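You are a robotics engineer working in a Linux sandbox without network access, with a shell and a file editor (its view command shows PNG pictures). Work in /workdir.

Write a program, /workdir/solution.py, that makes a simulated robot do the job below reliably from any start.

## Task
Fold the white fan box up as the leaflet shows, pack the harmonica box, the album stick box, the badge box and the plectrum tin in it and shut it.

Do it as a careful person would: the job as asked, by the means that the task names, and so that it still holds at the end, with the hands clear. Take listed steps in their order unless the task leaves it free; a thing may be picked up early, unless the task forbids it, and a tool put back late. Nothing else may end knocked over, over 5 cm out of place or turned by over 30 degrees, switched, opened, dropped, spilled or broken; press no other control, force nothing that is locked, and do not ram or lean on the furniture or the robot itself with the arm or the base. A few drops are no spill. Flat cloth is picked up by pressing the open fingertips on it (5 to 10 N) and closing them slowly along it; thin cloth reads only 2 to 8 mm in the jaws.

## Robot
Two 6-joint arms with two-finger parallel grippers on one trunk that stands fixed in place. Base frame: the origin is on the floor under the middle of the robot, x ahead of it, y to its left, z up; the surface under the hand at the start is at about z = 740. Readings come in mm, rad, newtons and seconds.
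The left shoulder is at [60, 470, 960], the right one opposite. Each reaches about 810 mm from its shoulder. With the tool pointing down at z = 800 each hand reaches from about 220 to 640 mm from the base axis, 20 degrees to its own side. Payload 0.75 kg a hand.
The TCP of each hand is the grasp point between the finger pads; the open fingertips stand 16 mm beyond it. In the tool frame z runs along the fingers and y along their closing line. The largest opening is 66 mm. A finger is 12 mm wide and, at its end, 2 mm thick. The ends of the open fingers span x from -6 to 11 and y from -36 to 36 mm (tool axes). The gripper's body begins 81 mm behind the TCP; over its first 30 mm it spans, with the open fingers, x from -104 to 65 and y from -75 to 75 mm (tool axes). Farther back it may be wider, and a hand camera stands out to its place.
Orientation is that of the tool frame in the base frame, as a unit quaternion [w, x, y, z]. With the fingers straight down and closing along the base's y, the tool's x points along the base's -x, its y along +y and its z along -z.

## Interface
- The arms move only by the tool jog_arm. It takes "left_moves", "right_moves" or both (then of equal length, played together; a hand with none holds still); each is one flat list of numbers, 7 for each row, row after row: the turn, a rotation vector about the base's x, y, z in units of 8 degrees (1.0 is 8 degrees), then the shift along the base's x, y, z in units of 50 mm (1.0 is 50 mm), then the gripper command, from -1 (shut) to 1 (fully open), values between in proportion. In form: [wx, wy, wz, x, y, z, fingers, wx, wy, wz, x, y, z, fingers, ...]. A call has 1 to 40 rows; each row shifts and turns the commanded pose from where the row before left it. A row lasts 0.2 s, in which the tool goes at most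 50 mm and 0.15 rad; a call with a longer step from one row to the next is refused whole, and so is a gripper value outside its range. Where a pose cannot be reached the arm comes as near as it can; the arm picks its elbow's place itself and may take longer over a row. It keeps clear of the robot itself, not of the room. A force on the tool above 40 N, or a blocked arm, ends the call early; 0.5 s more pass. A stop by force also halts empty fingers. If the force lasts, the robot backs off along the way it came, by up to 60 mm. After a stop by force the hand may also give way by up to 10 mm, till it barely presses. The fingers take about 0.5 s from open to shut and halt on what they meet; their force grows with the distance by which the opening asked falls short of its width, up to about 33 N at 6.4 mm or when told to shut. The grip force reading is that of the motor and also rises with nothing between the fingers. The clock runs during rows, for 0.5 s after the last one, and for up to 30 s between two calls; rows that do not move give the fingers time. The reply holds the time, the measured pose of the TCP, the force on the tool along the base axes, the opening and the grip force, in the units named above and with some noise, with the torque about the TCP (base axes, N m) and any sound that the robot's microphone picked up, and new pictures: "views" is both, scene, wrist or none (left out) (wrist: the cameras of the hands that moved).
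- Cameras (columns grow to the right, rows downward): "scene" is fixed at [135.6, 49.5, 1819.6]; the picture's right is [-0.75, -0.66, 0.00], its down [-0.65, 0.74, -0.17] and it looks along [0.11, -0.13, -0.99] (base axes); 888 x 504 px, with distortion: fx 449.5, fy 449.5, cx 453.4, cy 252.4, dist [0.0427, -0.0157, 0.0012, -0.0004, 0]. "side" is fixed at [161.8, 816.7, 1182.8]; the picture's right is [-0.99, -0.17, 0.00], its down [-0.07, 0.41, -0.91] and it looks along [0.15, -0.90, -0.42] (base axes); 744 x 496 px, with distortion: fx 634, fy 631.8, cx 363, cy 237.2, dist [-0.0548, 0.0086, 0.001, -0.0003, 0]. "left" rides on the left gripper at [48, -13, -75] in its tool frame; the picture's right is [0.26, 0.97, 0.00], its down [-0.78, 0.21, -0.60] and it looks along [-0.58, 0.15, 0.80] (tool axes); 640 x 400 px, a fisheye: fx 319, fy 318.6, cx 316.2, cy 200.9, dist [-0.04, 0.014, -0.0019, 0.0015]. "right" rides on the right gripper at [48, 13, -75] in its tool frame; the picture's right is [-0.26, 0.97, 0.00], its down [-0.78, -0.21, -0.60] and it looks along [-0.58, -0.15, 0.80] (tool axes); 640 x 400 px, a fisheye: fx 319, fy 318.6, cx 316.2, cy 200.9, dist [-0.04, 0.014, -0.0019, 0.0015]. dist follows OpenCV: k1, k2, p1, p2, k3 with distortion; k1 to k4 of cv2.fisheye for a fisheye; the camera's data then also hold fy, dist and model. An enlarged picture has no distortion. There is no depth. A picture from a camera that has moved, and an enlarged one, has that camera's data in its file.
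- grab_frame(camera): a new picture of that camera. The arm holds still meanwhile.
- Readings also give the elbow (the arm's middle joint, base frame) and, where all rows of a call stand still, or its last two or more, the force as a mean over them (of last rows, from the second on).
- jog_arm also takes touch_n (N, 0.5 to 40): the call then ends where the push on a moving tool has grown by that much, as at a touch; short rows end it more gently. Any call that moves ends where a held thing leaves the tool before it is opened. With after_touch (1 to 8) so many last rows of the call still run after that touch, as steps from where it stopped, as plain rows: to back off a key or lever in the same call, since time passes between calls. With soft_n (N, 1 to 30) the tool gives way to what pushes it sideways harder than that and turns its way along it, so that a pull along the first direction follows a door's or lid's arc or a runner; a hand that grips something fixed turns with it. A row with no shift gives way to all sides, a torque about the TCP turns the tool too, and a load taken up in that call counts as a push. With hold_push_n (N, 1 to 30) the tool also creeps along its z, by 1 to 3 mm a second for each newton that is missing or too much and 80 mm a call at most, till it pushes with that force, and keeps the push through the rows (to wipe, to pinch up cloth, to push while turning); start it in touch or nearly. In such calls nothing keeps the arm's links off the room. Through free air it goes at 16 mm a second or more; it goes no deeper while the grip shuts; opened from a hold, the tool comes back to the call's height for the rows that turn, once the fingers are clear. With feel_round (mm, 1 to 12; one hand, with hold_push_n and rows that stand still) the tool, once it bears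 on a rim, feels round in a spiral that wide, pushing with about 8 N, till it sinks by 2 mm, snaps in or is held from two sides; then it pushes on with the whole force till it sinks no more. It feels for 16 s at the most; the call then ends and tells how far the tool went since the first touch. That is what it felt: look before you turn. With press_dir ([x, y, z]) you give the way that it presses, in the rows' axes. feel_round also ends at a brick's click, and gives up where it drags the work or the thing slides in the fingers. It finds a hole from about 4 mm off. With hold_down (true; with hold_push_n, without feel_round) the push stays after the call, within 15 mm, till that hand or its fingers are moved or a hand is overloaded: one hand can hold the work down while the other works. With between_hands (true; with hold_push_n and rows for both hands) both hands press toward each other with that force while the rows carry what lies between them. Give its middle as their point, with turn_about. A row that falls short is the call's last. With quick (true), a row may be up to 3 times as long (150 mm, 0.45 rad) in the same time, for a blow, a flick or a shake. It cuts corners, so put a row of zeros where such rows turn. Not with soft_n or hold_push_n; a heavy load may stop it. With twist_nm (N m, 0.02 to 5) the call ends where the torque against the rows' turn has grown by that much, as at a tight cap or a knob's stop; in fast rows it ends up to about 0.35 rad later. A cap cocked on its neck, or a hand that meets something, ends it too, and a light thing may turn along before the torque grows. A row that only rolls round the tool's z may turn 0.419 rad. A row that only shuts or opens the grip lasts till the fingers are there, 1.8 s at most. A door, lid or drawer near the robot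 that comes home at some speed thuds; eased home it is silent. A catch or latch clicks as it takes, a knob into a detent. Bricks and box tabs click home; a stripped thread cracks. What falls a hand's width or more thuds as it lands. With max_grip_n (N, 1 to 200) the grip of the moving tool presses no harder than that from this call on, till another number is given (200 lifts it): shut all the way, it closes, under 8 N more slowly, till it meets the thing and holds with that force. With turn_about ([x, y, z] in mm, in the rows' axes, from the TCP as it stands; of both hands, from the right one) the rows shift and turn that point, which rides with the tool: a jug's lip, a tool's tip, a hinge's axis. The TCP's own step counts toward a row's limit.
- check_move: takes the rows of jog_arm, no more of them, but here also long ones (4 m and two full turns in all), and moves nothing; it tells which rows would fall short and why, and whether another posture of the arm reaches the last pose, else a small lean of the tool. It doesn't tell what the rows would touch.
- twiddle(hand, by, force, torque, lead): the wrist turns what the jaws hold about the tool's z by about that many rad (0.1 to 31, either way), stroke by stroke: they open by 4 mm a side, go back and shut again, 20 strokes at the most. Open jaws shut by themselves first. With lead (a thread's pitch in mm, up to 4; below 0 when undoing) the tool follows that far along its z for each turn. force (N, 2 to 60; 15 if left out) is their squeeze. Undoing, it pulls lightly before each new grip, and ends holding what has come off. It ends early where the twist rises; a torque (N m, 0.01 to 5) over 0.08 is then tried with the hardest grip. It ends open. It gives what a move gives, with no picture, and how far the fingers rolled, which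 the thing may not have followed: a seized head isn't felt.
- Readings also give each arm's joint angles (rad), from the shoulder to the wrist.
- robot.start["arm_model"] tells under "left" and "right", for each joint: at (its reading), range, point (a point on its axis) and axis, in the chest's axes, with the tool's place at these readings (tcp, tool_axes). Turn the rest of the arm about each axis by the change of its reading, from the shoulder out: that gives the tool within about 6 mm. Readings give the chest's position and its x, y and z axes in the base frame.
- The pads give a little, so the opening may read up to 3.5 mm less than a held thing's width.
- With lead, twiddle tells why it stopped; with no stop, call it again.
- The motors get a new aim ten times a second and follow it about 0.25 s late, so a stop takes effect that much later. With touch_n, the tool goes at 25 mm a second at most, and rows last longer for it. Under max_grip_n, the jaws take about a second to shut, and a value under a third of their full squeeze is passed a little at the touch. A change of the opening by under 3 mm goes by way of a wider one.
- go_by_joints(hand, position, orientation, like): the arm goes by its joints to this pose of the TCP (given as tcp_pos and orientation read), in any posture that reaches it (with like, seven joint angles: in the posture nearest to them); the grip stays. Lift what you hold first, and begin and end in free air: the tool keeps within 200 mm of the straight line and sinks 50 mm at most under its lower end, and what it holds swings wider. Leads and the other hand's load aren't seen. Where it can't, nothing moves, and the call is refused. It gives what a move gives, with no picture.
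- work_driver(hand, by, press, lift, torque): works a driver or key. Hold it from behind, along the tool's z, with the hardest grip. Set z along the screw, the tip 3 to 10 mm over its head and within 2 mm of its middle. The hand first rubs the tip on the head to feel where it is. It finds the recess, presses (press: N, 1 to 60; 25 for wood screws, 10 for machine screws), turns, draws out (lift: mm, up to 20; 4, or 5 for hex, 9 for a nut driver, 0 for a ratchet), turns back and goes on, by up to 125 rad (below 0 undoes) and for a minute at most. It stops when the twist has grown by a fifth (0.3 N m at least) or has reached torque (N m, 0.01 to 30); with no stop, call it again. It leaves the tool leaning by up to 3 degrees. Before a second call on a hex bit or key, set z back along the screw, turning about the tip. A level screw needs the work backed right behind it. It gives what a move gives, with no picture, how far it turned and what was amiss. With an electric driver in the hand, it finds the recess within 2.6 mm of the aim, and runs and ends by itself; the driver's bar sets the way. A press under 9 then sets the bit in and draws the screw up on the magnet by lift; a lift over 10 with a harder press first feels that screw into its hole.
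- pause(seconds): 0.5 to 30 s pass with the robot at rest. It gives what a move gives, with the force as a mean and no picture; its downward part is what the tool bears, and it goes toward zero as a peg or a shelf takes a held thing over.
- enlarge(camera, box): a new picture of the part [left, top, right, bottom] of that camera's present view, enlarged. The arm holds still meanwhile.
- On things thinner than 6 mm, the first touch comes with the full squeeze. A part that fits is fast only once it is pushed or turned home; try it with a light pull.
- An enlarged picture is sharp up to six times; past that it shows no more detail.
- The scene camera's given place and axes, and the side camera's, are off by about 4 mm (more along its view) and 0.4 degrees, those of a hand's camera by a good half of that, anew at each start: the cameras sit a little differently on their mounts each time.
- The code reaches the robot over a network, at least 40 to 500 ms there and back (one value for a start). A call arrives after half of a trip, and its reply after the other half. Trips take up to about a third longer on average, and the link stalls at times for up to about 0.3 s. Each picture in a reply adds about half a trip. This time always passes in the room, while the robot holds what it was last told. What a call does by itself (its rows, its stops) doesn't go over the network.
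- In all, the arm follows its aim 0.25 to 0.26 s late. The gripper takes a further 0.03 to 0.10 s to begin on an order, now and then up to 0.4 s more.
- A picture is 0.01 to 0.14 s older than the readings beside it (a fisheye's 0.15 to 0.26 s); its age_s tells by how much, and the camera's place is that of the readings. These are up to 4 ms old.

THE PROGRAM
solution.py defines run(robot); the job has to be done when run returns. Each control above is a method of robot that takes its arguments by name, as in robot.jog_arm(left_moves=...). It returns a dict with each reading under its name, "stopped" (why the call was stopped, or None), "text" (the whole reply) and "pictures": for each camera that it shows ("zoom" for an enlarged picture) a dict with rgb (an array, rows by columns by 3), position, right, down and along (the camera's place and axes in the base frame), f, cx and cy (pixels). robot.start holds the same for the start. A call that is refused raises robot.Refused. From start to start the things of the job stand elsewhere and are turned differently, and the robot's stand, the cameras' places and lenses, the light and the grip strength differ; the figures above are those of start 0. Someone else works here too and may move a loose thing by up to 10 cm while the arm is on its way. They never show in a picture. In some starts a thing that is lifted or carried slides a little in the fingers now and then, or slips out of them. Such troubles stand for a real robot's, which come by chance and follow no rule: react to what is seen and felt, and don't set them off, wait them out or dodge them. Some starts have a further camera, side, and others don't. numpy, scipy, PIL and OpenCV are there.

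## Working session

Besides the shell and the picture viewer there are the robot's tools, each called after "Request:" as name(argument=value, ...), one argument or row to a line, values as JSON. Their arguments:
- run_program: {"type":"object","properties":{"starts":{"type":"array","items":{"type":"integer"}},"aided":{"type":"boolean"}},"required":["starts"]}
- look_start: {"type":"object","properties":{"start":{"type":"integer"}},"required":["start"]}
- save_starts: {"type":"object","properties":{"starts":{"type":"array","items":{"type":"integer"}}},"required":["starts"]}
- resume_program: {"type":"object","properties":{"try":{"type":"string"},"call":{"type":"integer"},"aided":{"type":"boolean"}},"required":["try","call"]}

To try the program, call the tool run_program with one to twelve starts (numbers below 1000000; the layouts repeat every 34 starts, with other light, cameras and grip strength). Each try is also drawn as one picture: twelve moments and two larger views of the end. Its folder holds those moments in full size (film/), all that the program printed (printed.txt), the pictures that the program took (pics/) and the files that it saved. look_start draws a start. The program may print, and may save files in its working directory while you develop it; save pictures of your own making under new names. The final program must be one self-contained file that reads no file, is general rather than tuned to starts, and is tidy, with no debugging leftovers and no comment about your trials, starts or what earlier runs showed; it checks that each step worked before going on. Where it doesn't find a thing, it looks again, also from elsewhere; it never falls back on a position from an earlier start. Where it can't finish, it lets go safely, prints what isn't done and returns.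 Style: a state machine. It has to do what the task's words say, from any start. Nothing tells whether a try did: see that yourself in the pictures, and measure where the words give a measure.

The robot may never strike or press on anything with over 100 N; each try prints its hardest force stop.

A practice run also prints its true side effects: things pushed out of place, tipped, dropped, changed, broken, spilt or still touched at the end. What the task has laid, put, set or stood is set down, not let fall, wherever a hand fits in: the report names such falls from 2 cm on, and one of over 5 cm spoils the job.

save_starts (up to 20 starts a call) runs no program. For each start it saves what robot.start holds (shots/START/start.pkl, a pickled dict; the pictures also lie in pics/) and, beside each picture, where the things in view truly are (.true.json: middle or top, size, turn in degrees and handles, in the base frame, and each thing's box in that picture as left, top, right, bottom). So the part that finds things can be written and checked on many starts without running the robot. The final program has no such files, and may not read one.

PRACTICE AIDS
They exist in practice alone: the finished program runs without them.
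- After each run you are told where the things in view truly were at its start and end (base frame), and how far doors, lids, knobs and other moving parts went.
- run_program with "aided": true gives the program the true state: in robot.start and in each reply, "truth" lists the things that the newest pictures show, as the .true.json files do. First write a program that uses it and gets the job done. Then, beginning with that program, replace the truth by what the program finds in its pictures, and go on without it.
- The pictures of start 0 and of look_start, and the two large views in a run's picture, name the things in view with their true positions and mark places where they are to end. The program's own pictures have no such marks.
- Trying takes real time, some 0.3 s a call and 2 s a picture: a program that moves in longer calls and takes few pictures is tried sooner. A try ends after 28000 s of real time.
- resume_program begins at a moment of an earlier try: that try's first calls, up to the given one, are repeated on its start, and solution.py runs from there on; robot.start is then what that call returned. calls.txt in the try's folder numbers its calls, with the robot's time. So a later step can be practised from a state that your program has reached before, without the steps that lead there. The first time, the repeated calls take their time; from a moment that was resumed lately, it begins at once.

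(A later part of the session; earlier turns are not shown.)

```bash
cd /workdir; cat src/d.py
```

```text
# ---------------------------------------------------------------- picking and placing

@dataclass
class Berth:
    """Which hand lays a thing where in the box, how that hand is tilted, and the room that the thing may take."""
    hand: str
    spot: tuple
    azimuth: float
    tilt: float
    zone: tuple     # least X, least Y, most X, most Y


BERTHS = {HARMONICA: Berth("left", (4, 44), 0, 25, (-84, 19, 84, 70)),
          ALBUM: Berth("right", (-3, -17), 90, 0, (-26, -61, 21, 30)),
          BADGES: Berth("right", (-51, -10), 0, 0, (-84, -61, -17, 30)),
          TIN: Berth("left", (48, -16), -48, 35, (11, -61, 84, 30))}
INSIDE = (-90, -66, 90, 72)
CARRY_HEIGHT = {"left": 135, "right": 85}


def gripper_balls(opening):
    """The gripper as balls (x, y, z from the fingertips, radius)."""
    fingers = [(x * (4 + back / 9), s * (opening / 2 + 1 + back / 4), -back, 1.5 + back / 4)
               for back in (2, 9, 18, 30, 48, 72) for x in (-1, 1) for s in (-1, 1)]
    return np.array(fingers + [(48, 0, -85, 22), (0, 55, -112, 25), (0, -55, -112, 25), (0, 0, -112, 30), (-80, 0, -145, 35)])


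class Packer(Folder):
    """Finds the four things, picks them up and sets them down."""

    def __init__(self, robot):
        super().__init__(robot)
        self.lying = {}             # thing: its pose when last seen
        self.board = None           # the middle of the board's far edge
        self.carrying = None        # (hand, thing, the fingertips' pose in the thing's frame)

    def spot(self, thing, around):
        """A thing's pose from an enlarged view from above, or None. One that has fallen may lie on its side."""
        view, fits = self.rig.scene_view(with_margin(around, 95)), []
        for lying in [thing] if thing.round else [thing, thing.toppled()]:
            rough = search_thing(view, lying, vec(*around[:2], BOARD_TOP), (90, 90))
            if rough is not None:
                pose, count, share = fit_thing([view], lying, rough, (10, 10, 1, 2, 2, 10))
                if count >= 15 and share > 0.4:
                    fits.append((share + 0.2 * (lying.size[2] < lying.size[1]), lying.size, pose))
        if not fits:
            return None
        _, thing.size, self.lying[thing] = max(fits, key=lambda f: f[0])
        return self.lying[thing]

    def find(self, thing):
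        """Look for a thing where it last was, then all over the table, then again with both hands out of the way."""
        middle = self.board(vec(40 - BOARD_DEPTH / 2, 0, 0))
        self.retire(BERTHS[thing].hand)
        pose = self.spot(thing, self.lying[thing].p) if thing in self.lying else None
        for hands in ([], HANDS):
            if pose is None:
                self.retire(*hands)
                view = self.rig.scene_view()
                rough = search_thing(view, thing, middle, (240, 580)) or search_thing(view, thing.toppled(), middle, (240, 580))
                pose = rough and self.spot(thing, rough.p)
        if pose is None:
            raise Fault(f"the {thing.name} is not to be seen")
        return pose

    def sight(self, thing, views, near):
        """A thing's pose from close views, or None. It may lie aslant over the board's edge."""
        for rough in (search_thing(views[-1], thing, near.p - Z * thing.size[2] / 2, (130, 130)), near):
            if rough is not None:
                level = fit_thing(views, thing, rough, (10, 10, 6, 0.3, 0.3, 10))
                slanted = max((fit_thing(views, thing, rough.nudged(vec(0, 0, 0, *lean, 0)), (10, 10, 4, 10, 10, 10))
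                               for lean in ((0, 0), (20, 0), (-20, 0), (0, 15), (0, -15))), key=lambda f: f[1])
                aslant = slanted[0].R[2, 2] < np.cos(np.radians(7)) and slanted[1] >= level[1] + 6 * (len(views) == 1)
                pose, count, share = fit_thing(views[-1:], thing, (slanted if aslant else level)[0],
                                               (3, 3, 1, 0.5, 0.5, 3), (4, 2, 2))
                if count >= 20 and share > 0.65:
                    return pose
        return None

    def obstacles(self, apart_from):
        """Points on the card and the other things that a hand has to keep off."""
        points = [frame(PANELS[name].points) for name, frame in self.box.frames().items()]
        points += [other.footprint(pose) + Z * z * other.size[2] for other, pose in self.lying.items()
                   if other is not apart_from for z in (0, 0.5)]
        leaflet = [(10 + 0.55 * (z + 9), y, z) for z in range(0, 260, 20) for y in range(-290, 200, 20)]
        points = np.vstack([*points, self.board(leaflet)])
        return points[points[:, 2] > BOARD_TOP + 6]

    def trouble(self, hand, pose, opening, obstacles):
        """How awkward, close to obstacles or close to the robot's stand a pose of the hand is."""
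        balls = gripper_balls(opening)
        near = obstacles[np.linalg.norm(obstacles - pose.p, axis=1) < 230]
        gap = (np.linalg.norm(pose(balls[:, :3])[:, None] - near, axis=2) - balls[:, 3:]).min(initial=50)
        stand = max(0, self.crowding(hand, pose) + 4) if pose.p[0] < 300 else 0
        return self.arms[hand].cost(pose) + max(0, 9 - gap) / 3 + max(0, 1 - gap) + stand

    def choose_grip(self, thing, pose):
        """The best way to take a thing: its pose, turned to suit, the fingertips' pose in that frame, the opening."""
        berth, (length, width, height) = BERTHS[thing], thing.size
        obstacles, options = self.obstacles(thing), []
        for spin in range(0, 360, 20 if thing.round else 90 if length == width else 180):
            turned = pose.nudged(vec(0, 0, 0, 0, 0, spin))
            for tilt in (berth.tilt, berth.tilt + 12, berth.tilt - 12):
                for shift in (0, -12, 12) if length > width else (0,):
                    grip = Pose(vec(shift + 7 * np.tan(np.radians(tilt)), 0, 6 + 5.5 * abs(cos_sin(tilt)[1]) - height / 2),
                                tool(0, tilt))
                    for spare in (22, 12):
                        opening = min(OPEN, width + spare)
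                        options.append((self.trouble(berth.hand, turned @ grip, opening, obstacles) + abs(shift) / 8
                                        + abs(tilt - berth.tilt) / 4 + (22 - spare) / 10, turned, grip, opening))
        return min(options, key=lambda option: option[0])[1:]

    def pick(self, thing):
        """Look at a thing from two sides with the hand's camera, take it and lift it."""
        hand, width = BERTHS[thing].hand, thing.size[1]
        arm, pose = self.arms[hand], self.find(thing)
        for _ in range(3):
            pose, grip, opening = self.choose_grip(thing, pose)
            over = pose @ grip
            aside = 55 * over.R[:, 1] * np.sign(over.R[:, 1] @ (arm.chain.points[1] - over.p))
            back, middle = over.R[:, 2] / over.R[2, 2], over.p + 18 * over.R[:, 0] * [1, 1, 0]
            self.rig.go(hand, *self.approach(hand, Aim(middle + aside + 105 * back, over.R, OPEN), 135), rest=1, settle=True)
            views = [self.rig.hand_view(hand)]
            self.rig.go(hand, Aim(middle + 80 * back, speed=25), rest=1, settle=True)
            views.append(self.rig.hand_view(hand))
            seen = self.sight(thing, views, pose)
            if seen is not None and norm(seen.p - pose.p) < 30:
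                break
            pose = seen or self.sight(thing, views[1:], pose) or self.find(thing)
        else:
            raise Fault(f"the {thing.name} does not stay where it was seen")
        self.lying[thing] = seen
        pose, grip, opening = self.choose_grip(thing, seen)
        over = pose @ grip
        self.rig.go(hand, Aim(over.p + 65 * Z, over.R, opening, swing=True), Aim(over(-28 * Z), speed=20), rest=1, settle=True)
        self.rig.go(hand, Aim(over.p, speed=8))
        if norm(arm.error) > 7:
            raise Fault(f"the fingers do not get round the {thing.name}")
        self.rig.go(hand, *[Aim(opening=width + d) for d in (8, 3, -3, -9)], rest=2)
        if abs(arm.opening - width + 1.5) > 3.5:
            self.rig.go(hand, Aim(opening=opening), rest=1)
            raise Fault(f"the {thing.name} is not squarely between the fingers")
        self.carrying = hand, thing, pose.inverse() @ arm.pose
        del self.lying[thing]
        self.rig.go(hand, Aim(over(-15 * Z), speed=10), loaded=True)

    def check_load(self):
        """See how the carried thing lies in the fingers now."""
        hand, thing, grip = self.carrying
        arm = self.arms[hand]
        if arm.opening < thing.size[1] - 6:
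            raise Fault(f"the {thing.name} has slipped out")
        pose, count, share = fit_thing([self.rig.hand_view(hand)], thing, arm.pose @ grip.inverse(),
                                       (8, 1, 5, 2, 15, 2), (14, 8, 4, 2, 1.5))
        if count >= 20 and share > 0.6:
            self.carrying = hand, thing, pose.inverse() @ arm.pose

    def hand_pose_for(self, place):
        """The pose that sets the carried thing level at place, or as nearly level as the arm allows."""
        hand, thing, grip = self.carrying
        usual = tool(0, BERTHS[thing].tilt)
        for share in (1, 0.6, 0.3, 0):
            R = rot(share * rotvec(grip.R @ usual.T)) @ usual
            slant = R @ grip.R.T
            rise = abs(slant[2]) @ thing.size / 2 - thing.size[2] / 2
            pose = place @ Pose(slant @ grip.p + rise * Z, R)
            if self.arms[hand].cost(pose) < 10:
                break
        return pose

    def carry(self, place):
        """Bring the thing to hang over a pose."""
        hand, pose = self.carrying[0], self.hand_pose_for(place)
        self.rig.go(hand, *self.approach(hand, Aim(pose.p + 58 * Z, pose.R, speed=20), CARRY_HEIGHT[hand]),
                    rest=1, settle=True, loaded=True)

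    def put(self, place, sink=0.0):
        """Set the thing down from there; the surface may be lower than the pose has it by sink."""
        hand, thing, _ = self.carrying
        self.check_load()
        pose = self.hand_pose_for(place)
        self.rig.go(hand, Aim(pose.p + 55 * Z, pose.R, speed=10), Aim(pose.p + 14 * Z, speed=14), settle=True, loaded=True)
        self.rig.go(hand, Aim(pose.p - (1.5 + sink) * Z, speed=5), rest=1)
        if self.arms[hand].pose.p[2] - pose.p[2] > 8:
            raise Fault(f"the {thing.name} does not come down where it should")
        self.let_go()
        self.lying[thing] = place

    def let_go(self):
        hand, thing, _ = self.carrying
        arm, width = self.arms[hand], thing.size[1]
        p = vec(*arm.aim.p[:2], arm.pose.p[2])
        self.carrying = None
        self.rig.go(hand, Aim(p, opening=width - 2), Aim(opening=width + 3), Aim(opening=width + 7), Aim(),
                    Aim(p + 25 * Z, speed=8), Aim(p + 75 * Z, speed=20), rest=1)

    def room_round_card(self, stands):
        """A function that gives points' distance from all that the card and the fingers sweep at these stands."""
        step, corner = 3.0, self.board(vec(-BOARD_DEPTH / 2, 0, 0))[:2] - (400, 700)
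        free = np.ones((270, 470), np.uint8)
        shapes = [panel.outline for panel in PANELS.values()] + [mirrored([(165, 180), (165, 235)])]
        tongues = [mirrored([(30, -215), (30, -170)]), mirrored([(35, 290), (35, 360)])]
        poses = [self.box.pose, *stands]
        sweeps = [(shape, a, b) for shape in shapes for a, b in zip(poses, poses[1:])]
        for shape, a, b in sweeps + [(shape, stands[-1], stands[-1]) for shape in tongues]:
            points = np.vstack([pose(np.insert(np.array(shape, float), 2, 0, 1))[:, :2] for pose in (a, b)])
            cv2.fillConvexPoly(free, cv2.convexHull(((points - corner)[:, ::-1] / step).round().astype(np.int32)), 0)
        distance = cv2.distanceTransform(free, cv2.DIST_L2, 5) * step
        return lambda points: float(sample(distance, (points[:, :2] - corner)[:, ::-1] / step).min())

    def choose_parking(self, thing, room):
        """A free, flat place for the carried thing, on the board if there is one, else on the table beside it."""
        hand, _, grip = self.carrying
        side = 1 if hand == "left" else -1
        others = [other.footprint(pose)[:, :2] for other, pose in self.lying.items()]
        options = []
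        for x, y, azimuth in product(range(-305, -20, 10), range(170, 520, 10), range(0, 360, 45)):
            on_board = Pose(vec(x, side * y, thing.size[2] / 2), turn(Z, azimuth))
            rim = thing.footprint(on_board)
            inside = min(400 - abs(rim[:, 1]).max(), -rim[:, 0].max(), BOARD_DEPTH + rim[:, 0].min())
            beside = min(abs(rim[:, 1]).min() - 405, -90 - rim[:, 0].max(), BOARD_DEPTH - 15 + rim[:, 0].min())
            if max(inside, beside) > 4:
                rim = self.board(rim)
                gap = min((np.linalg.norm(rim[:, None, :2] - other, axis=2).min() for other in others), default=99)
                if min(room(rim) - 8, gap - 18) > 0:
                    options.append((3 * (inside <= 4) + max(0, 35 - room(rim)) / 10 + max(0, 40 - gap) / 10
                                    + max(0, 12 - max(inside, beside)) / 8
                                    + norm(rim.mean(0) - self.arms[hand].pose.p) / 200, self.board @ on_board))
        obstacles = self.obstacles(thing)
        options = [(cost + self.trouble(hand, place @ grip, thing.size[1] + 16, obstacles), place)
                   for cost, place in sorted(options, key=lambda option: option[0])[:400]]
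        cost, place = min(options, key=lambda option: option[0], default=(np.inf, None))
        if cost > 25:
            raise Fault(f"there is no room to lay the {thing.name} aside")
        return place

    def park(self, room):
        place = self.choose_parking(self.carrying[1], room)
        self.carry(place)
        self.put(place, sink=2 if abs(self.board.inverse()(place.p)[1]) < 400 else 10)

    def share_within(self, thing, zone):
        """How much of a thing's rim lies in a zone of the box."""
        rim = self.box.pose.inverse()(thing.footprint(self.lying[thing]))[:, :2]
        return ((rim > zone[:2]) & (rim < zone[2:])).all(1).mean()

    def stow(self, thing):
        """Take a thing to its berth, following the box if that has been moved meanwhile."""
        berth = BERTHS[thing]
        self.pick(thing)
        for _ in range(3):
            before = self.box.pose
            place = before @ Pose(vec(*berth.spot, CARD + thing.size[2] / 2), turn(Z, berth.azimuth))
            self.carry(place)
            self.look()
            if not self.is_off(before, 6, 3):
                return self.put(place)
            if self.is_off(before, 25, 8):
                break
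        raise Fault("the box does not stay where it was seen")


# ---------------------------------------------------------------- the job

CALIBRATION_POSES = {
    "left": [((-10, 170, 140), tool(0, 0)), ((-20, 90, 100), turn(X, -30) @ tool(0, 5)), ((0, 60, 110), tool(-45, 25)),
             ((30, 70, 90), tool(-90, 30)), ((-80, 150, 100), tool(-115, 15)), ((20, 220, 110), tool(-90, -10)),
             ((0, 190, 140), tool(-150, 5))],
    "right": [((-20, -90, 130), tool(0, 0)), ((-50, -130, 100), turn(X, 20) @ tool(-20, 10)), ((30, -130, 110), tool(60, 0)),
              ((60, -60, 90), tool(90, 22)), ((-80, -70, 100), tool(115, 15)), ((-20, -130, 110), tool(90, -15)),
              ((0, -60, 140), tool(150, 5))]}
SIDES = (1, -1)
TRAY = {"front": 90, "top": 90, "inner": 90, **{(name, s): 90 for name in ("side", "front ear") for s in SIDES}}
SPRUNG = {"front": 52, "top": 45, "inner": 25, **{(name, s): angle for name, angle in (("side", 67), ("front ear", 78)) for s in SIDES}}
SHUT = {"back": 87, "lid": 90, "flap": 90}
AJAR = {"back": 48, "lid": 45, "flap": 55}
FOLDS = ("sides", "front_ears", "back_ears", "front", "roll", "lock", "tuck", "wings", "back")
TRIES = {"roll": 7, "pack": 10, "clear": 8, "shut": 5}


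def undone(state):
    return {"shut": "the box is packed but not shut", "pack": "the box is folded but not fully packed, and not shut"}.get(
        state, f"the box is not fully folded (stopped at '{state}'), not packed and not shut")


class Job(Packer):
    """The state machine. Each state does one step, checks it and names the next."""

    def __init__(self, robot):
        super().__init__(robot)
        self.stands = {}            # where the box frame is to lie for each step
        self.next_fold = "sides"    # where to go on once the things are out of the way
        self.faults = Counter()

    def run(self, state="survey"):
        visits = Counter()
        while state:
            visits[state] += 1
            try:
                state = getattr(self, state)()
                go_on = visits[state] < 20
            except Fault as fault:
                print(f"{state}: {fault}")
                self.faults[state] += 1
                go_on = self.recover() and self.faults[state] < TRIES.get(state, 4)
                if go_on and state in FOLDS:
                    self.next_fold, state = state, "clear"
            if not go_on:
                self.recover()
                print(f"Not done: {undone(state)}.")
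                return
        print("The box is folded, packed and shut.")

    def recover(self):
        """Set down what is carried, let go of the card and bring both hands to rest."""
        for _ in range(3):
            try:
                if self.carrying:
                    self.put_back()
                for hand, arm in self.arms.items():
                    if hand not in self.resting:
                        self.rig.go(hand, Aim(arm.pose.p, arm.pose.R, force=ZERO),
                                    Aim(opening=min(OPEN, max(arm.aim.opening, arm.opening + 14))), Aim(),
                                    Aim(arm.pose(-25 * Z), speed=10))
                    self.resting.discard(hand)
                    self.retire(hand, height=170)
                return True
            except Fault as fault:
                print(f"while letting go: {fault}")
        return False

    def put_back(self):
        hand, thing, _ = self.carrying
        arm = self.arms[hand]
        self.rig.go(hand, Aim(), rest=2)
        if arm.opening < thing.size[1] - 6:
            self.carrying = None
        else:
            self.park(self.room_for_work())

    def keep_hold(self, hold, stand, loosely=False):
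        """Have this hand, and it alone, on the card, and the card at a stand."""
        goal = self.stands[stand]
        self.retire(OTHER[hold.hand])
        if self.holder != hold.hand:
            self.retire(hold.hand)
            self.look()
            if not self.can_hold(hold, self.box.pose):
                self.hold(FLOOR_BY_RIGHT if hold.hand == "left" else LID_BY_LEFT)
                self.bring(goal)
                self.retire(*HANDS)
                self.look()
            self.hold(hold)
        if not loosely or self.is_off(goal, 12, 4):
            self.bring(goal, vec(0, 205, 0) if hold is LID_BY_RIGHT else ZERO)

    def take_tray(self, z=20):
        """Have the front wall in the right hand, and the tray at its stand."""
        self.grip_front(z)
        self.look()
        if self.is_off(self.stands["tray"], 25, 7):
            self.bring(self.stands["tray"])

    def place_tray(self):
        """Have the tray at its stand, and both hands away from it."""
        if self.is_off(self.stands["tray"], 28, 8):
            self.take_tray(z=32)
            self.free_front()
            self.retire("right")
            self.look()

    def fix(self, angles):
        """These creases are where they will stay."""
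        self.box = self.box.folded(angles)
        self.locked |= set(angles)

    def confirm(self, angles, short=0, **more):
        """Look whether these panels are folded; those that are not count as flat again."""
        self.look({**angles, **more})
        flat = [name for name, angle in angles.items() if not self.is_folded(name, angle, short)]
        if flat:
            self.box = self.box.folded(dict.fromkeys([*flat, *more], 0))
            raise Fault(f"still flat: {flat}")

    def still_flat(self, name, order=SIDES):
        return [s for s in order if not self.box.angles.get((name, s))]

    def survey(self):
        for hand in HANDS:
            self.rig.anchor(hand, REST[hand])
            self.resting.add(hand)
        self.rig.scene_fix = Pose(ZERO, np.eye(3))
        blank = search_box(self.rig.scene_view(), Box(Pose(SITE + 30 * X, np.eye(3))), 260, range(-30, 31, 3))
        self.box, _ = calibrate(self.rig, blank, self.rig.scene_view(with_margin(blank.corners(), 45)), [])
        self.look()
        return "calibrate"

    def calibrate(self):
        """The arms' readings are some degrees off; the flat blank, seen from many sides, tells by how much."""
        views = []
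        for hand in HANDS:
            self.resting.discard(hand)
            for p, R in CALIBRATION_POSES[hand]:
                self.rig.go(hand, Aim(SITE + p, R, OPEN, swing=True, speed=40), rest=2)
                views.append(self.rig.hand_view(hand))
            self.retire(hand, height=160)
        before = self.box.pose.p
        self.look()
        if norm(self.box.pose.p - before) > 2:
            raise Fault("the blank was moved meanwhile")
        box, share = calibrate(self.rig, self.box, self.view, views)
        if share < 0.55:
            raise Fault("the views of the blank do not agree")
        self.box = box
        for hand in HANDS:
            self.rig.anchor(hand, REST[hand])
        self.board = box.pose @ Pose(vec(board_far_edge(self.rig.scene_view(), box), 59, 0), np.eye(3))
        return "plan"

    def plan(self):
        """Choose where the card is to lie for each fold: a fingertip needs board beside the edge that it lifts."""
        far, (x, y, _) = self.board.p[0], self.box.pose.p
        x, y = np.clip(x, SITE[0] - 10, SITE[0]), np.clip(y, SITE[1] - 8, SITE[1] + 10)

        def stand(x):
            # the far wing has to stay short of the leaflet behind the board
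            return Pose(vec(x, y, BOARD_TOP), turn(Z, np.clip((x + 120 - far) / 3.6, 0, 7)))

        def near_stand(hand, edge, R, stand):
            aim = self.at(vec(*edge, 0) - 10 * X, poker(X, R), OPEN, X)
            aim = self.box.pose.inverse() @ Pose(aim.p, aim.R)
            least = x + 5 + self.crowding(hand, stand(x) @ aim)
            return stand(max(least, x - 10, far - BOARD_DEPTH + 15 - edge[0]))

        self.stands = {
            ("side", 1): stand(min(x, far - 163)),
            ("side", -1): near_stand("right", (-139.4, -42), tool(90, 17), stand),
            "ears": stand(min(x, max(far - 120, x - 12))),
            ("wing", 1): stand(min(x, far - 152)),
            ("wing", -1): near_stand("left", (-127, 205), tool(-90, 17), lambda x: Pose(vec(x, y, BOARD_TOP), np.eye(3))),
            "tray": Pose(vec(x - 5, y + 5, BOARD_TOP), np.eye(3))}
        for name, hold in ((("side", -1), FLOOR_BY_LEFT), (("wing", -1), LID_BY_RIGHT)):
            for _ in range(10):
                if not self.can_hold(hold, self.stands[name].nudged(vec(0, 0, -5, 0, 0, 0))):
                    self.stands[name].p[1] += 6 if hold.hand == "left" else -6
        return "clear"

    def in_turn(self, name):
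        """The two sides, the one whose stand is nearer first."""
        return sorted(SIDES, key=lambda s: norm(self.stands[name, s].p - self.box.pose.p))

    def room_for_work(self):
        stands = [self.stands[name, s] for name in ("side", "wing") for s in self.in_turn("side")]
        return self.room_round_card(stands + [self.stands["tray"]])

    def clear(self):
        """Lay aside the things that are in the way of the card or of the fingers that fold it."""
        if self.next_fold in ("roll", "lock"):
            self.tray_stands()
        else:
            self.look()
        room = self.room_for_work()
        for thing in THINGS:
            self.find(thing)
        for thing in THINGS:
            if room(thing.footprint(self.lying[thing])) < 5:
                self.pick(thing)
                self.park(room)
                if room(thing.footprint(self.find(thing))) < 3:
                    raise Fault(f"the {thing.name} is still in the way")
        return self.next_fold

    def sides(self):
        for s in self.still_flat("side", self.in_turn("side")):
            self.keep_hold(FLOOR_BY_LEFT, ("side", s))
            self.fold_side(s)
            self.retire("right")
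            self.confirm({("side", s): 64}, short=25)
        return "front_ears"

    def front_ears(self):
        return self.ears("front ear", "right", -1, "back_ears")

    def back_ears(self):
        return self.ears("back ear", "left", 1, "front")

    def ears(self, name, hand, end, then):
        self.keep_hold(FLOOR_BY_LEFT if hand == "right" else FLOOR_BY_RIGHT, "ears")
        for s in self.still_flat(name):
            self.fold_ear(hand, s, end)
        self.retire(hand)
        self.confirm({(name, s): 62 for s in SIDES})
        return then

    def front(self):
        self.keep_hold(FLOOR_BY_LEFT_NARROW, "ears")
        self.fold_front()
        self.retire("right")
        self.confirm({"front": 35}, top=38)
        return "roll"

    def tray_stands(self):
        self.retire(*HANDS)
        self.look(TRAY, SPRUNG)
        return self.box.angles["front"] > 70 and self.box.angles["inner"] > 65

    def roll(self):
        if self.box.angles.get("inner") and self.tray_stands():
            return "lock"
        self.keep_hold(FLOOR_BY_LEFT_NARROW, "ears", loosely=True)
        self.box, self.rig.clicks = self.box.folded(SPRUNG), 0
        self.roll_front()
        if not self.tray_stands():
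            raise Fault("the front wall has sprung open again")
        return "lock"

    def lock(self):
        if not self.tray_stands():
            return "roll"
        self.press_front()
        if self.rig.clicks < 2:
            self.grip_front()
            self.seat_tabs()
            self.free_front()
            self.press_front()
        if self.rig.clicks < 2:
            raise Fault("the tabs have not clicked into their slots")
        self.fix(TRAY)
        return "tuck"

    def tuck(self):
        self.retire("left")
        self.look()
        self.take_tray()
        for s in SIDES:
            if ("back ear", s) not in self.locked:
                self.tuck_back_ear(s)
                self.fix({("back ear", s): 90})
        self.free_front()
        return "wings"

    def wings(self):
        for s in self.still_flat("wing", self.in_turn("wing")):
            self.keep_hold(LID_BY_RIGHT, ("wing", s))
            self.fold_wing(s)
            self.retire("left")
            self.confirm({("wing", s): 86}, short=55)
            self.fix({("wing", s): 88})
        self.keep_hold(LID_BY_RIGHT, "tray")
        return "back"

    def back(self):
        self.retire(*HANDS)
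        self.look()
        self.take_tray()
        if not self.box.angles.get("back"):
            self.raise_by_wing()
            self.box = self.box.folded({"back": 12})
        self.fold_back_and_flap()
        self.free_front()
        self.retire(*HANDS)
        self.look({"back": 15, "flap": 48}, {"back": 15, "flap": 0})
        if self.box.angles["flap"] < 30:
            raise Fault("the flap is not folded")
        return "pack"

    def pack(self):
        """Stow one thing, first any that lies in the way of the others. When that keeps failing, inside is enough."""
        self.retire(*HANDS)
        self.look()
        self.place_tray()
        for thing in THINGS:
            self.find(thing)
        astray = [thing for thing in THINGS
                  if self.share_within(thing, BERTHS[thing].zone if self.faults["pack"] < 6 else INSIDE) < 1]
        if not astray:
            return "shut"
        thing = min(astray, key=lambda thing: self.share_within(thing, (-110, -90, 110, 310)) == 0)
        self.stow(thing)
        self.find(thing)
        if self.share_within(thing, BERTHS[thing].zone) < 1:
            raise Fault(f"the {thing.name} does not lie where it should")
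        return "pack"

    def lid_is_down(self):
        self.retire(*HANDS)
        self.look(SHUT, AJAR, {"back": 15, "lid": 1})
        return self.box.angles["back"] > 72 and self.box.angles["lid"] > 68

    def shut(self):
        if not self.lid_is_down():
            self.place_tray()
            self.shut_lid()
            if not self.lid_is_down():
                raise Fault("the lid has sprung open again")
        if self.press_lid() > 58 or not self.lid_is_down():
            raise Fault("the lid does not go down flush")
        return None


def run(robot):
    Job(robot).run()
```

```bash
cd /workdir; cat src/a.py
```

```text
"""Fold the white fan box, pack the four things into it and shut it.

Lengths are in mm, forces in N, angles in degrees unless a name says otherwise.
The box frame has its origin under the middle of the box's floor, X pointing
away from the robot, Y toward the lid and Z up.
"""
import re
from collections import Counter
from dataclasses import dataclass, field, replace
from itertools import product

import cv2
import numpy as np
from scipy.optimize import least_squares
from scipy.spatial.transform import Rotation

X, Y, Z = np.eye(3)
ZERO = np.zeros(3)
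HANDS = ("left", "right")
OTHER = {"left": "right", "right": "left"}
OPEN = 66.0                     # widest opening of the jaws
TIP = 16.0                      # fingertips beyond the TCP
JOINTS = [0, 1, 3, 4, 5, 6]     # the joints that move, among the seven that are read


class Fault(Exception):
    """A step did not have the effect that it should have."""


# ---------------------------------------------------------------- geometry

def vec(*values):
    return np.array(values, float)


def norm(v):
    return float(np.linalg.norm(v))


def unit(v):
    return np.asarray(v, float) / norm(v)


def cos_sin(angle):
    return np.cos(np.radians(angle)), np.sin(np.radians(angle))


def rot(rotvec):
    angle = norm(rotvec)
    if angle < 1e-12:
        return np.eye(3)
    x, y, z = np.asarray(rotvec) / angle
    k = np.array([[0, -z, y], [z, 0, -x], [-y, x, 0]])
    return np.eye(3) + np.sin(angle) * k + (1 - np.cos(angle)) * k @ k


def turn(axis, angle):
    return rot(axis * np.radians(angle))


def rotvec(matrix):
    return Rotation.from_matrix(matrix).as_rotvec()


def tool(azimuth, tilt):
    """Tool axes with the fingers down, tilted toward an azimuth and closing across it."""
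    return turn(Z, azimuth) @ turn(Y, -tilt) @ np.diag([-1.0, 1.0, -1.0])


@dataclass
class Pose:
    p: np.ndarray
    R: np.ndarray

    def __matmul__(self, other):
        return Pose(self.p + self.R @ other.p, self.R @ other.R)

    def __call__(self, points):
        return np.asarray(points, float) @ self.R.T + self.p

    def inverse(self):
        return Pose(-self.R.T @ self.p, self.R.T)

    def nudged(self, change):
        """Shifted (mm) and turned (degrees) in its own axes."""
        return self @ Pose(change[:3], rot(np.radians(change[3:6])))


# ---------------------------------------------------------------- the arms

class Chain:
    """Kinematics of one arm, up to the point between its fingertips."""

    def __init__(self, model, chest):
        self.at = np.array(model["at"])[JOINTS]
        self.limits = np.array(model["range"])[JOINTS]
        self.axes = np.array([chest.R @ unit(model["axis"][i]) for i in JOINTS])
        self.points = chest(np.array(model["point"])[JOINTS])
        axes = Rotation.from_matrix(chest.R @ np.array(model["tool_axes"]).T).as_matrix()
        self.home = Pose(chest(model["tcp"]) + TIP * axes[:, 2], axes)

    def links(self, q):
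        """Fingertip pose, and every joint's axis and place."""
        R, t = np.eye(3), np.zeros(3)
        axes, points = np.empty((6, 3)), np.empty((6, 3))
        for i in range(6):
            axes[i], points[i] = R @ self.axes[i], R @ self.points[i] + t
            r = rot(self.axes[i] * (q[i] - self.at[i]))
            t, R = t + R @ (self.points[i] - r @ self.points[i]), R @ r
        return Pose(t, R) @ self.home, axes, points

    def forward(self, q):
        return self.links(q)[0]

    def inverse(self, pose):
        """Elbow-up joint angles for a pose, and how far they fall short of it."""
        shoulder, elbow, wrist = self.points[[1, 2, 4]]
        upper, fore = norm(elbow - shoulder), norm(wrist - elbow)

        def spread(w):
            r = min(norm(w), upper + fore - 0.1)
            rise = np.arccos(np.clip((upper**2 + r**2 - fore**2) / (2 * upper * r), -1, 1))
            bend = np.arccos(np.clip((r**2 - upper**2 - fore**2) / (2 * upper * fore), -1, 1))
            return vec(np.arctan2(w[1], w[0]) * self.axes[0, 2], np.arccos(w[2] / norm(w)) - rise, bend)

        change = pose.R @ self.home.R.T
        w = pose.p + change @ (wrist - self.home.p) - shoulder
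        zero = self.at[:3] - spread(wrist - shoulder)
        q = np.zeros(6)
        for _ in range(60):
            q[:3] = zero + spread(w)
            if q[1] < self.limits[1, 1] - 0.01:
                break
            w[:2] *= 0.997
        arm = np.eye(3)
        for i in range(3):
            arm = arm @ rot(self.axes[i] * (q[i] - self.at[i]))
        basis = np.array([self.axes[3], self.axes[4], np.cross(self.axes[3], self.axes[4])]).T
        m = basis.T @ arm.T @ change @ rot(self.axes[4] * self.at[4]) @ basis
        q[3:] = (np.arctan2(m[1, 0], -m[2, 0]) + self.at[3], np.arccos(np.clip(m[0, 0], -1, 1)),
                 np.arctan2(m[0, 1], m[0, 2]) + self.at[5])
        q[3:] = (q[3:] + np.pi) % (2 * np.pi) - np.pi
        q = np.clip(q, self.limits[:, 0], self.limits[:, 1])
        got = self.forward(q)
        return q, norm(got.p - pose.p) + 200 * norm(rotvec(got.R @ pose.R.T))


@dataclass
class Aim:
    """A waypoint of the fingertips. What is left out stays as it was."""
    p: np.ndarray = None
    R: np.ndarray = None
    opening: float = None
    force: np.ndarray = None    # to be exerted there
    speed: float = None         # mm a row
    firm: np.ndarray = None     # keeps the joints' friction loaded along this direction
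    swing: bool = False         # go by the joints, though no lower than a straight line's lower end


class Arm:
    """One soft arm: its calibration, and the commands that bring it where it should be."""
    STIFFNESS = vec(90, 320, 220, 80, 100, 15)                      # N m / rad
    PLAY = vec(5, 5.2, 8.5, 2.5, 2.8, 7.5) / 1000                   # rad lost to friction
    PLAY_BY_LOAD = vec(0, 0.85, 0, 0, 0, 0) / 1000
    SAG = vec(-0.7, 3.5, 7, 1, 0.7, -2) / 1000
    SAG_BY_LOAD = vec(0, 2, 0, 6, 9, 0) / 1000
    TURN = 0.115                                                    # rad a row

    def __init__(self, chain):
        self.chain = chain
        self.offset = np.zeros(6)       # true less read joint angles, rad
        self.mount = np.zeros(6)        # the hand camera's place less its nominal one
        self.trim = np.zeros(6)
        self.lead = np.zeros(6)
        self.read = self.q = self.loaded = self.command = chain.at
        self.aim = Aim(chain.home.p, chain.home.R, OPEN, ZERO)
        self.force, self.torque, self.opening = ZERO, ZERO, OPEN

    def take(self, reply, hand):
        w, x, y, z = reply[hand + "_orientation"]
        R = Rotation.from_quat([x, y, z, w]).as_matrix()
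        self.reported = Pose(np.array(reply[hand + "_tcp_pos"]) + TIP * R[:, 2], R)
        q, short = self.chain.inverse(self.reported)
        self.read = q if short < 1.5 else np.array(reply[hand + "_joint angles"])[JOINTS]
        self.force, self.torque = np.array(reply[hand + "_wrist_force"]), np.array(reply[hand + "_ft_torque"])
        self.opening = reply[hand + "_gripper_width"]

    @property
    def pose(self):
        return self.chain.forward(self.read + self.offset)

    def cost(self, pose):
        """How awkward a pose is for the arm; 10 or more when it is out of reach."""
        q, short = self.chain.inverse(pose)
        stretch = norm(self.chain.links(q)[2][4] - self.chain.points[1])
        return (10 * short + abs(q[3]) + 0.5 * abs(q[5]) + 4 * max(0, 0.6 - q[4]) + 4 * max(0, q[4] - 1.9)
                + 20 * max(0, abs(q[5]) - 2.6) + max(0, stretch - 570) / 5)

    def reaches(self, pose):
        q, short = self.chain.inverse(pose)
        return short < 1 and q[1] - self.offset[1] < self.chain.limits[1, 1] - 0.03

    @property
    def error(self):
        return self.pose.p - self.aim.p

    @staticmethod
    def weight(tip, axes, points):
        """The torque that the arm's own weight puts on each joint."""
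        masses = [(0.8, (points[1] + points[2]) / 2, 1), (0.9, (points[2] + points[4]) / 2, 3),
                  (0.9, 0.6 * points[4] + 0.4 * tip.p - 8 * tip.R[:, 0], 5)]
        return sum(-0.0098 * kg * np.cross(axes, at - points)[:, 2] * (np.arange(6) <= last) for kg, at, last in masses)

    def drive(self, q, aim):
        """Set the joint command that gives q and the aim's force, despite sag and friction."""
        tip, axes, points = self.chain.links(q)
        jacobian, weight = np.cross(axes, tip.p - points), self.weight(tip, axes, points)
        loaded = q + jacobian @ aim.force / 1000 / self.STIFFNESS
        if aim.firm is None:
            self.lead = np.clip(self.lead + (loaded - self.loaded) / 0.001, -1, 1)
        else:
            self.lead = np.clip(np.sign(jacobian @ aim.firm) + (q - self.q) / 0.002, -1, 1)
        self.q, self.loaded, self.aim = q, loaded, aim
        self.command = (loaded - self.offset - self.trim - self.SAG - self.SAG_BY_LOAD * weight
                        + self.lead * (self.PLAY + self.PLAY_BY_LOAD * abs(weight)))

    def plan(self, way):
        """One (joint angles, aim) for each row along the waypoints."""
        rows, q, last = [], self.q, self.aim
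        for aim in way:
            aim = replace(aim, **{k: getattr(last, k) for k in ("p", "R", "opening", "force")
                                  if getattr(aim, k) is None})
            speed, twist = aim.speed or 33, rotvec(aim.R @ last.R.T)
            if aim.swing:
                end = self.chain.inverse(aim)[0]
                poses = [self.chain.forward(q + (end - q) * t) for t in np.linspace(0, 1, 9)]
                count = max(abs(end - q).max() / 0.2, *(
                    8 * max(norm(a.p - b.p) / speed, norm(rotvec(a.R @ b.R.T)) / self.TURN)
                    for a, b in zip(poses, poses[1:])))
            else:
                count = max(norm(aim.p - last.p) / speed, norm(twist) / self.TURN)
            count = int(np.ceil(max(count, norm(aim.force - last.force) / 8, 1) - 1e-6))
            for t in np.arange(1, count + 1) / count:
                if aim.swing:
                    joints = q + (end - q) * t
                    pose = self.chain.forward(joints)
                    if pose.p[2] < min(last.p[2], aim.p[2]) - 1:
                        pose.p[2] = min(last.p[2], aim.p[2]) - 1
                        joints = self.chain.inverse(pose)[0]
                else:
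                    pose = Pose(last.p + (aim.p - last.p) * t, rot(twist * t) @ last.R)
                    joints = self.chain.inverse(pose)[0]
                rows.append((joints, Aim(pose.p, pose.R, last.opening + (aim.opening - last.opening) * t,
                                         last.force + (aim.force - last.force) * t, firm=aim.firm)))
            q, last = rows[-1]
        return rows

    def row(self, q, aim):
        before = self.chain.forward(self.command)
        self.drive(q, aim)
        after = self.chain.forward(self.command)
        shift = after.p - before.p - TIP * (after.R - before.R)[:, 2]
        return [*(rotvec(after.R @ before.R.T) / np.radians(8)), *(shift / 50),
                np.clip(2 * aim.opening / OPEN - 1, -1, 1)]

    def give_way(self):
        """Aim at the place where the arm stands, as the robot does after a stop."""
        self.lead = np.zeros(6)
        self.q = self.loaded = self.read + self.offset
        self.aim, self.command = Aim(self.pose.p, self.pose.R, self.aim.opening, ZERO), self.read


class Rig:
    """The robot: both arms, the cameras and the microphone."""

    def __init__(self, robot):
        self.robot = robot
        chest = Pose(np.array(robot.start["chest position"], float),
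                     Rotation.from_matrix(np.array(robot.start["chest axes"]).T).as_matrix())
        self.arms = {h: Arm(Chain(robot.start["arm_model"][h], chest)) for h in HANDS}
        self.scene = robot.start["pictures"]["scene"]
        self.scene_fix = Pose(ZERO, np.eye(3))
        self.white = {"scene": white_of(self.scene)}
        self.clicks = 0
        self.take(robot.start)
        for arm in self.arms.values():
            arm.give_way()

    def take(self, reply):
        for hand, arm in self.arms.items():
            if hand + "_tcp_pos" in reply:
                arm.take(reply, hand)
        self.clicks += sum(line.count("click") for line in reply["text"].splitlines() if "heard" in line)
        return reply

    def call(self, name, **arguments):
        try:
            return self.take(getattr(self.robot, name)(**arguments))
        except self.robot.Refused as refusal:
            raise Fault(f"{name} was refused: {refusal}") from None

    def anchor(self, hand, pose):
        """Go to a pose in free air by an absolute command, from which the rows then count."""
        arm = self.arms[hand]
        arm.trim = np.zeros(6)
        arm.drive(arm.chain.inverse(pose)[0], Aim(pose.p, pose.R, arm.aim.opening, ZERO))
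        self.send_command(hand)

    def send_command(self, hand):
        arm = self.arms[hand]
        sent = arm.chain.forward(arm.command)
        x, y, z, w = Rotation.from_matrix(sent.R).as_quat().tolist()
        self.call("go_by_joints", hand=hand, position=(sent.p - TIP * sent.R[:, 2]).tolist(),
                  orientation=[w, x, y, z], like=np.insert(arm.command, 2, 0).tolist())

    def move(self, rest=0, settle=False, loaded=False, **ways):
        """Lead one or both hands along waypoints; with settle, learn from where they end in free air.

        Card that slides out of the jaws also stops a call, which matters only to a loaded hand.
        """
        plans = {h: self.arms[h].plan(way) for h, way in ways.items()}
        done, count = 0, max(map(len, plans.values())) + rest
        while done < count:
            arguments, steps = {}, range(done, min(done + 40, count))
            before = {hand: dict(vars(self.arms[hand])) for hand in plans}
            for hand, plan in plans.items():
                rows = np.array([self.arms[hand].row(*plan[min(i, len(plan) - 1)]) for i in steps])
                arguments[hand + "_moves"] = rows.ravel().tolist()
                if max(map(norm, rows[:, :3])) > 1.07 or max(map(norm, rows[:, 3:6])) > 0.995:
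                    arguments["quick"] = True
            reply = self.call("jog_arm", **arguments)
            if reply["stopped"]:
                if loaded or "left the tool" not in reply["stopped"]:
                    for arm in self.arms.values():
                        arm.give_way()
                    raise Fault(reply["stopped"])
                row = re.search(r"row (\d+)", reply["stopped"])
                steps = steps[:int(row[1])] if row else steps
                for hand, plan in plans.items():
                    vars(self.arms[hand]).update(before[hand])
                    for i in steps:
                        self.arms[hand].drive(*plan[min(i, len(plan) - 1)])
                for hand in HANDS:
                    self.send_command(hand)
            for mm, rad in re.findall(r"short by ([\d.]+) mm and ([\d.]+) rad", reply["text"]):
                if float(mm) > 6 or float(rad) > 0.07:
                    raise Fault("a hand fell short of its aim")
            done += len(steps)
        if settle:
            for hand in plans:
                arm = self.arms[hand]
                if norm(arm.chain.forward(arm.q).p - arm.pose.p) > 15:
                    raise Fault(f"the {hand} hand is not where it was sent")
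                arm.trim = arm.trim + 0.7 * (arm.read + arm.offset - arm.q)

    def go(self, hand, *way, **options):
        self.move(**{hand: way}, **options)

    def hand_view(self, hand):
        picture = self.call("grab_frame", camera=hand)["pictures"][hand]
        arm = self.arms[hand]
        seat = arm.reported.inverse() @ camera_pose(picture)
        white = self.white.setdefault(hand, white_of(picture))
        return View(picture, arm.pose @ seat.nudged(arm.mount), white, hand, arm.read, seat)

    def scene_view(self, around=None):
        """The whole scene picture, or the part of it around some points, enlarged."""
        if around is None:
            picture = self.call("grab_frame", camera="scene")["pictures"]["scene"]
        else:
            whole = View(self.scene, self.scene_fix @ camera_pose(self.scene), None)
            uv = whole.project(around)
            box = np.clip([uv.min(0), uv.max(0)], 0, whole.size).astype(int)
            if (box[1] - box[0]).min() < 16:
                return self.scene_view()
            picture = self.call("enlarge", camera="scene", box=box.ravel().tolist())["pictures"]["zoom"]
        return View(picture, self.scene_fix @ camera_pose(picture), self.white["scene"])
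```

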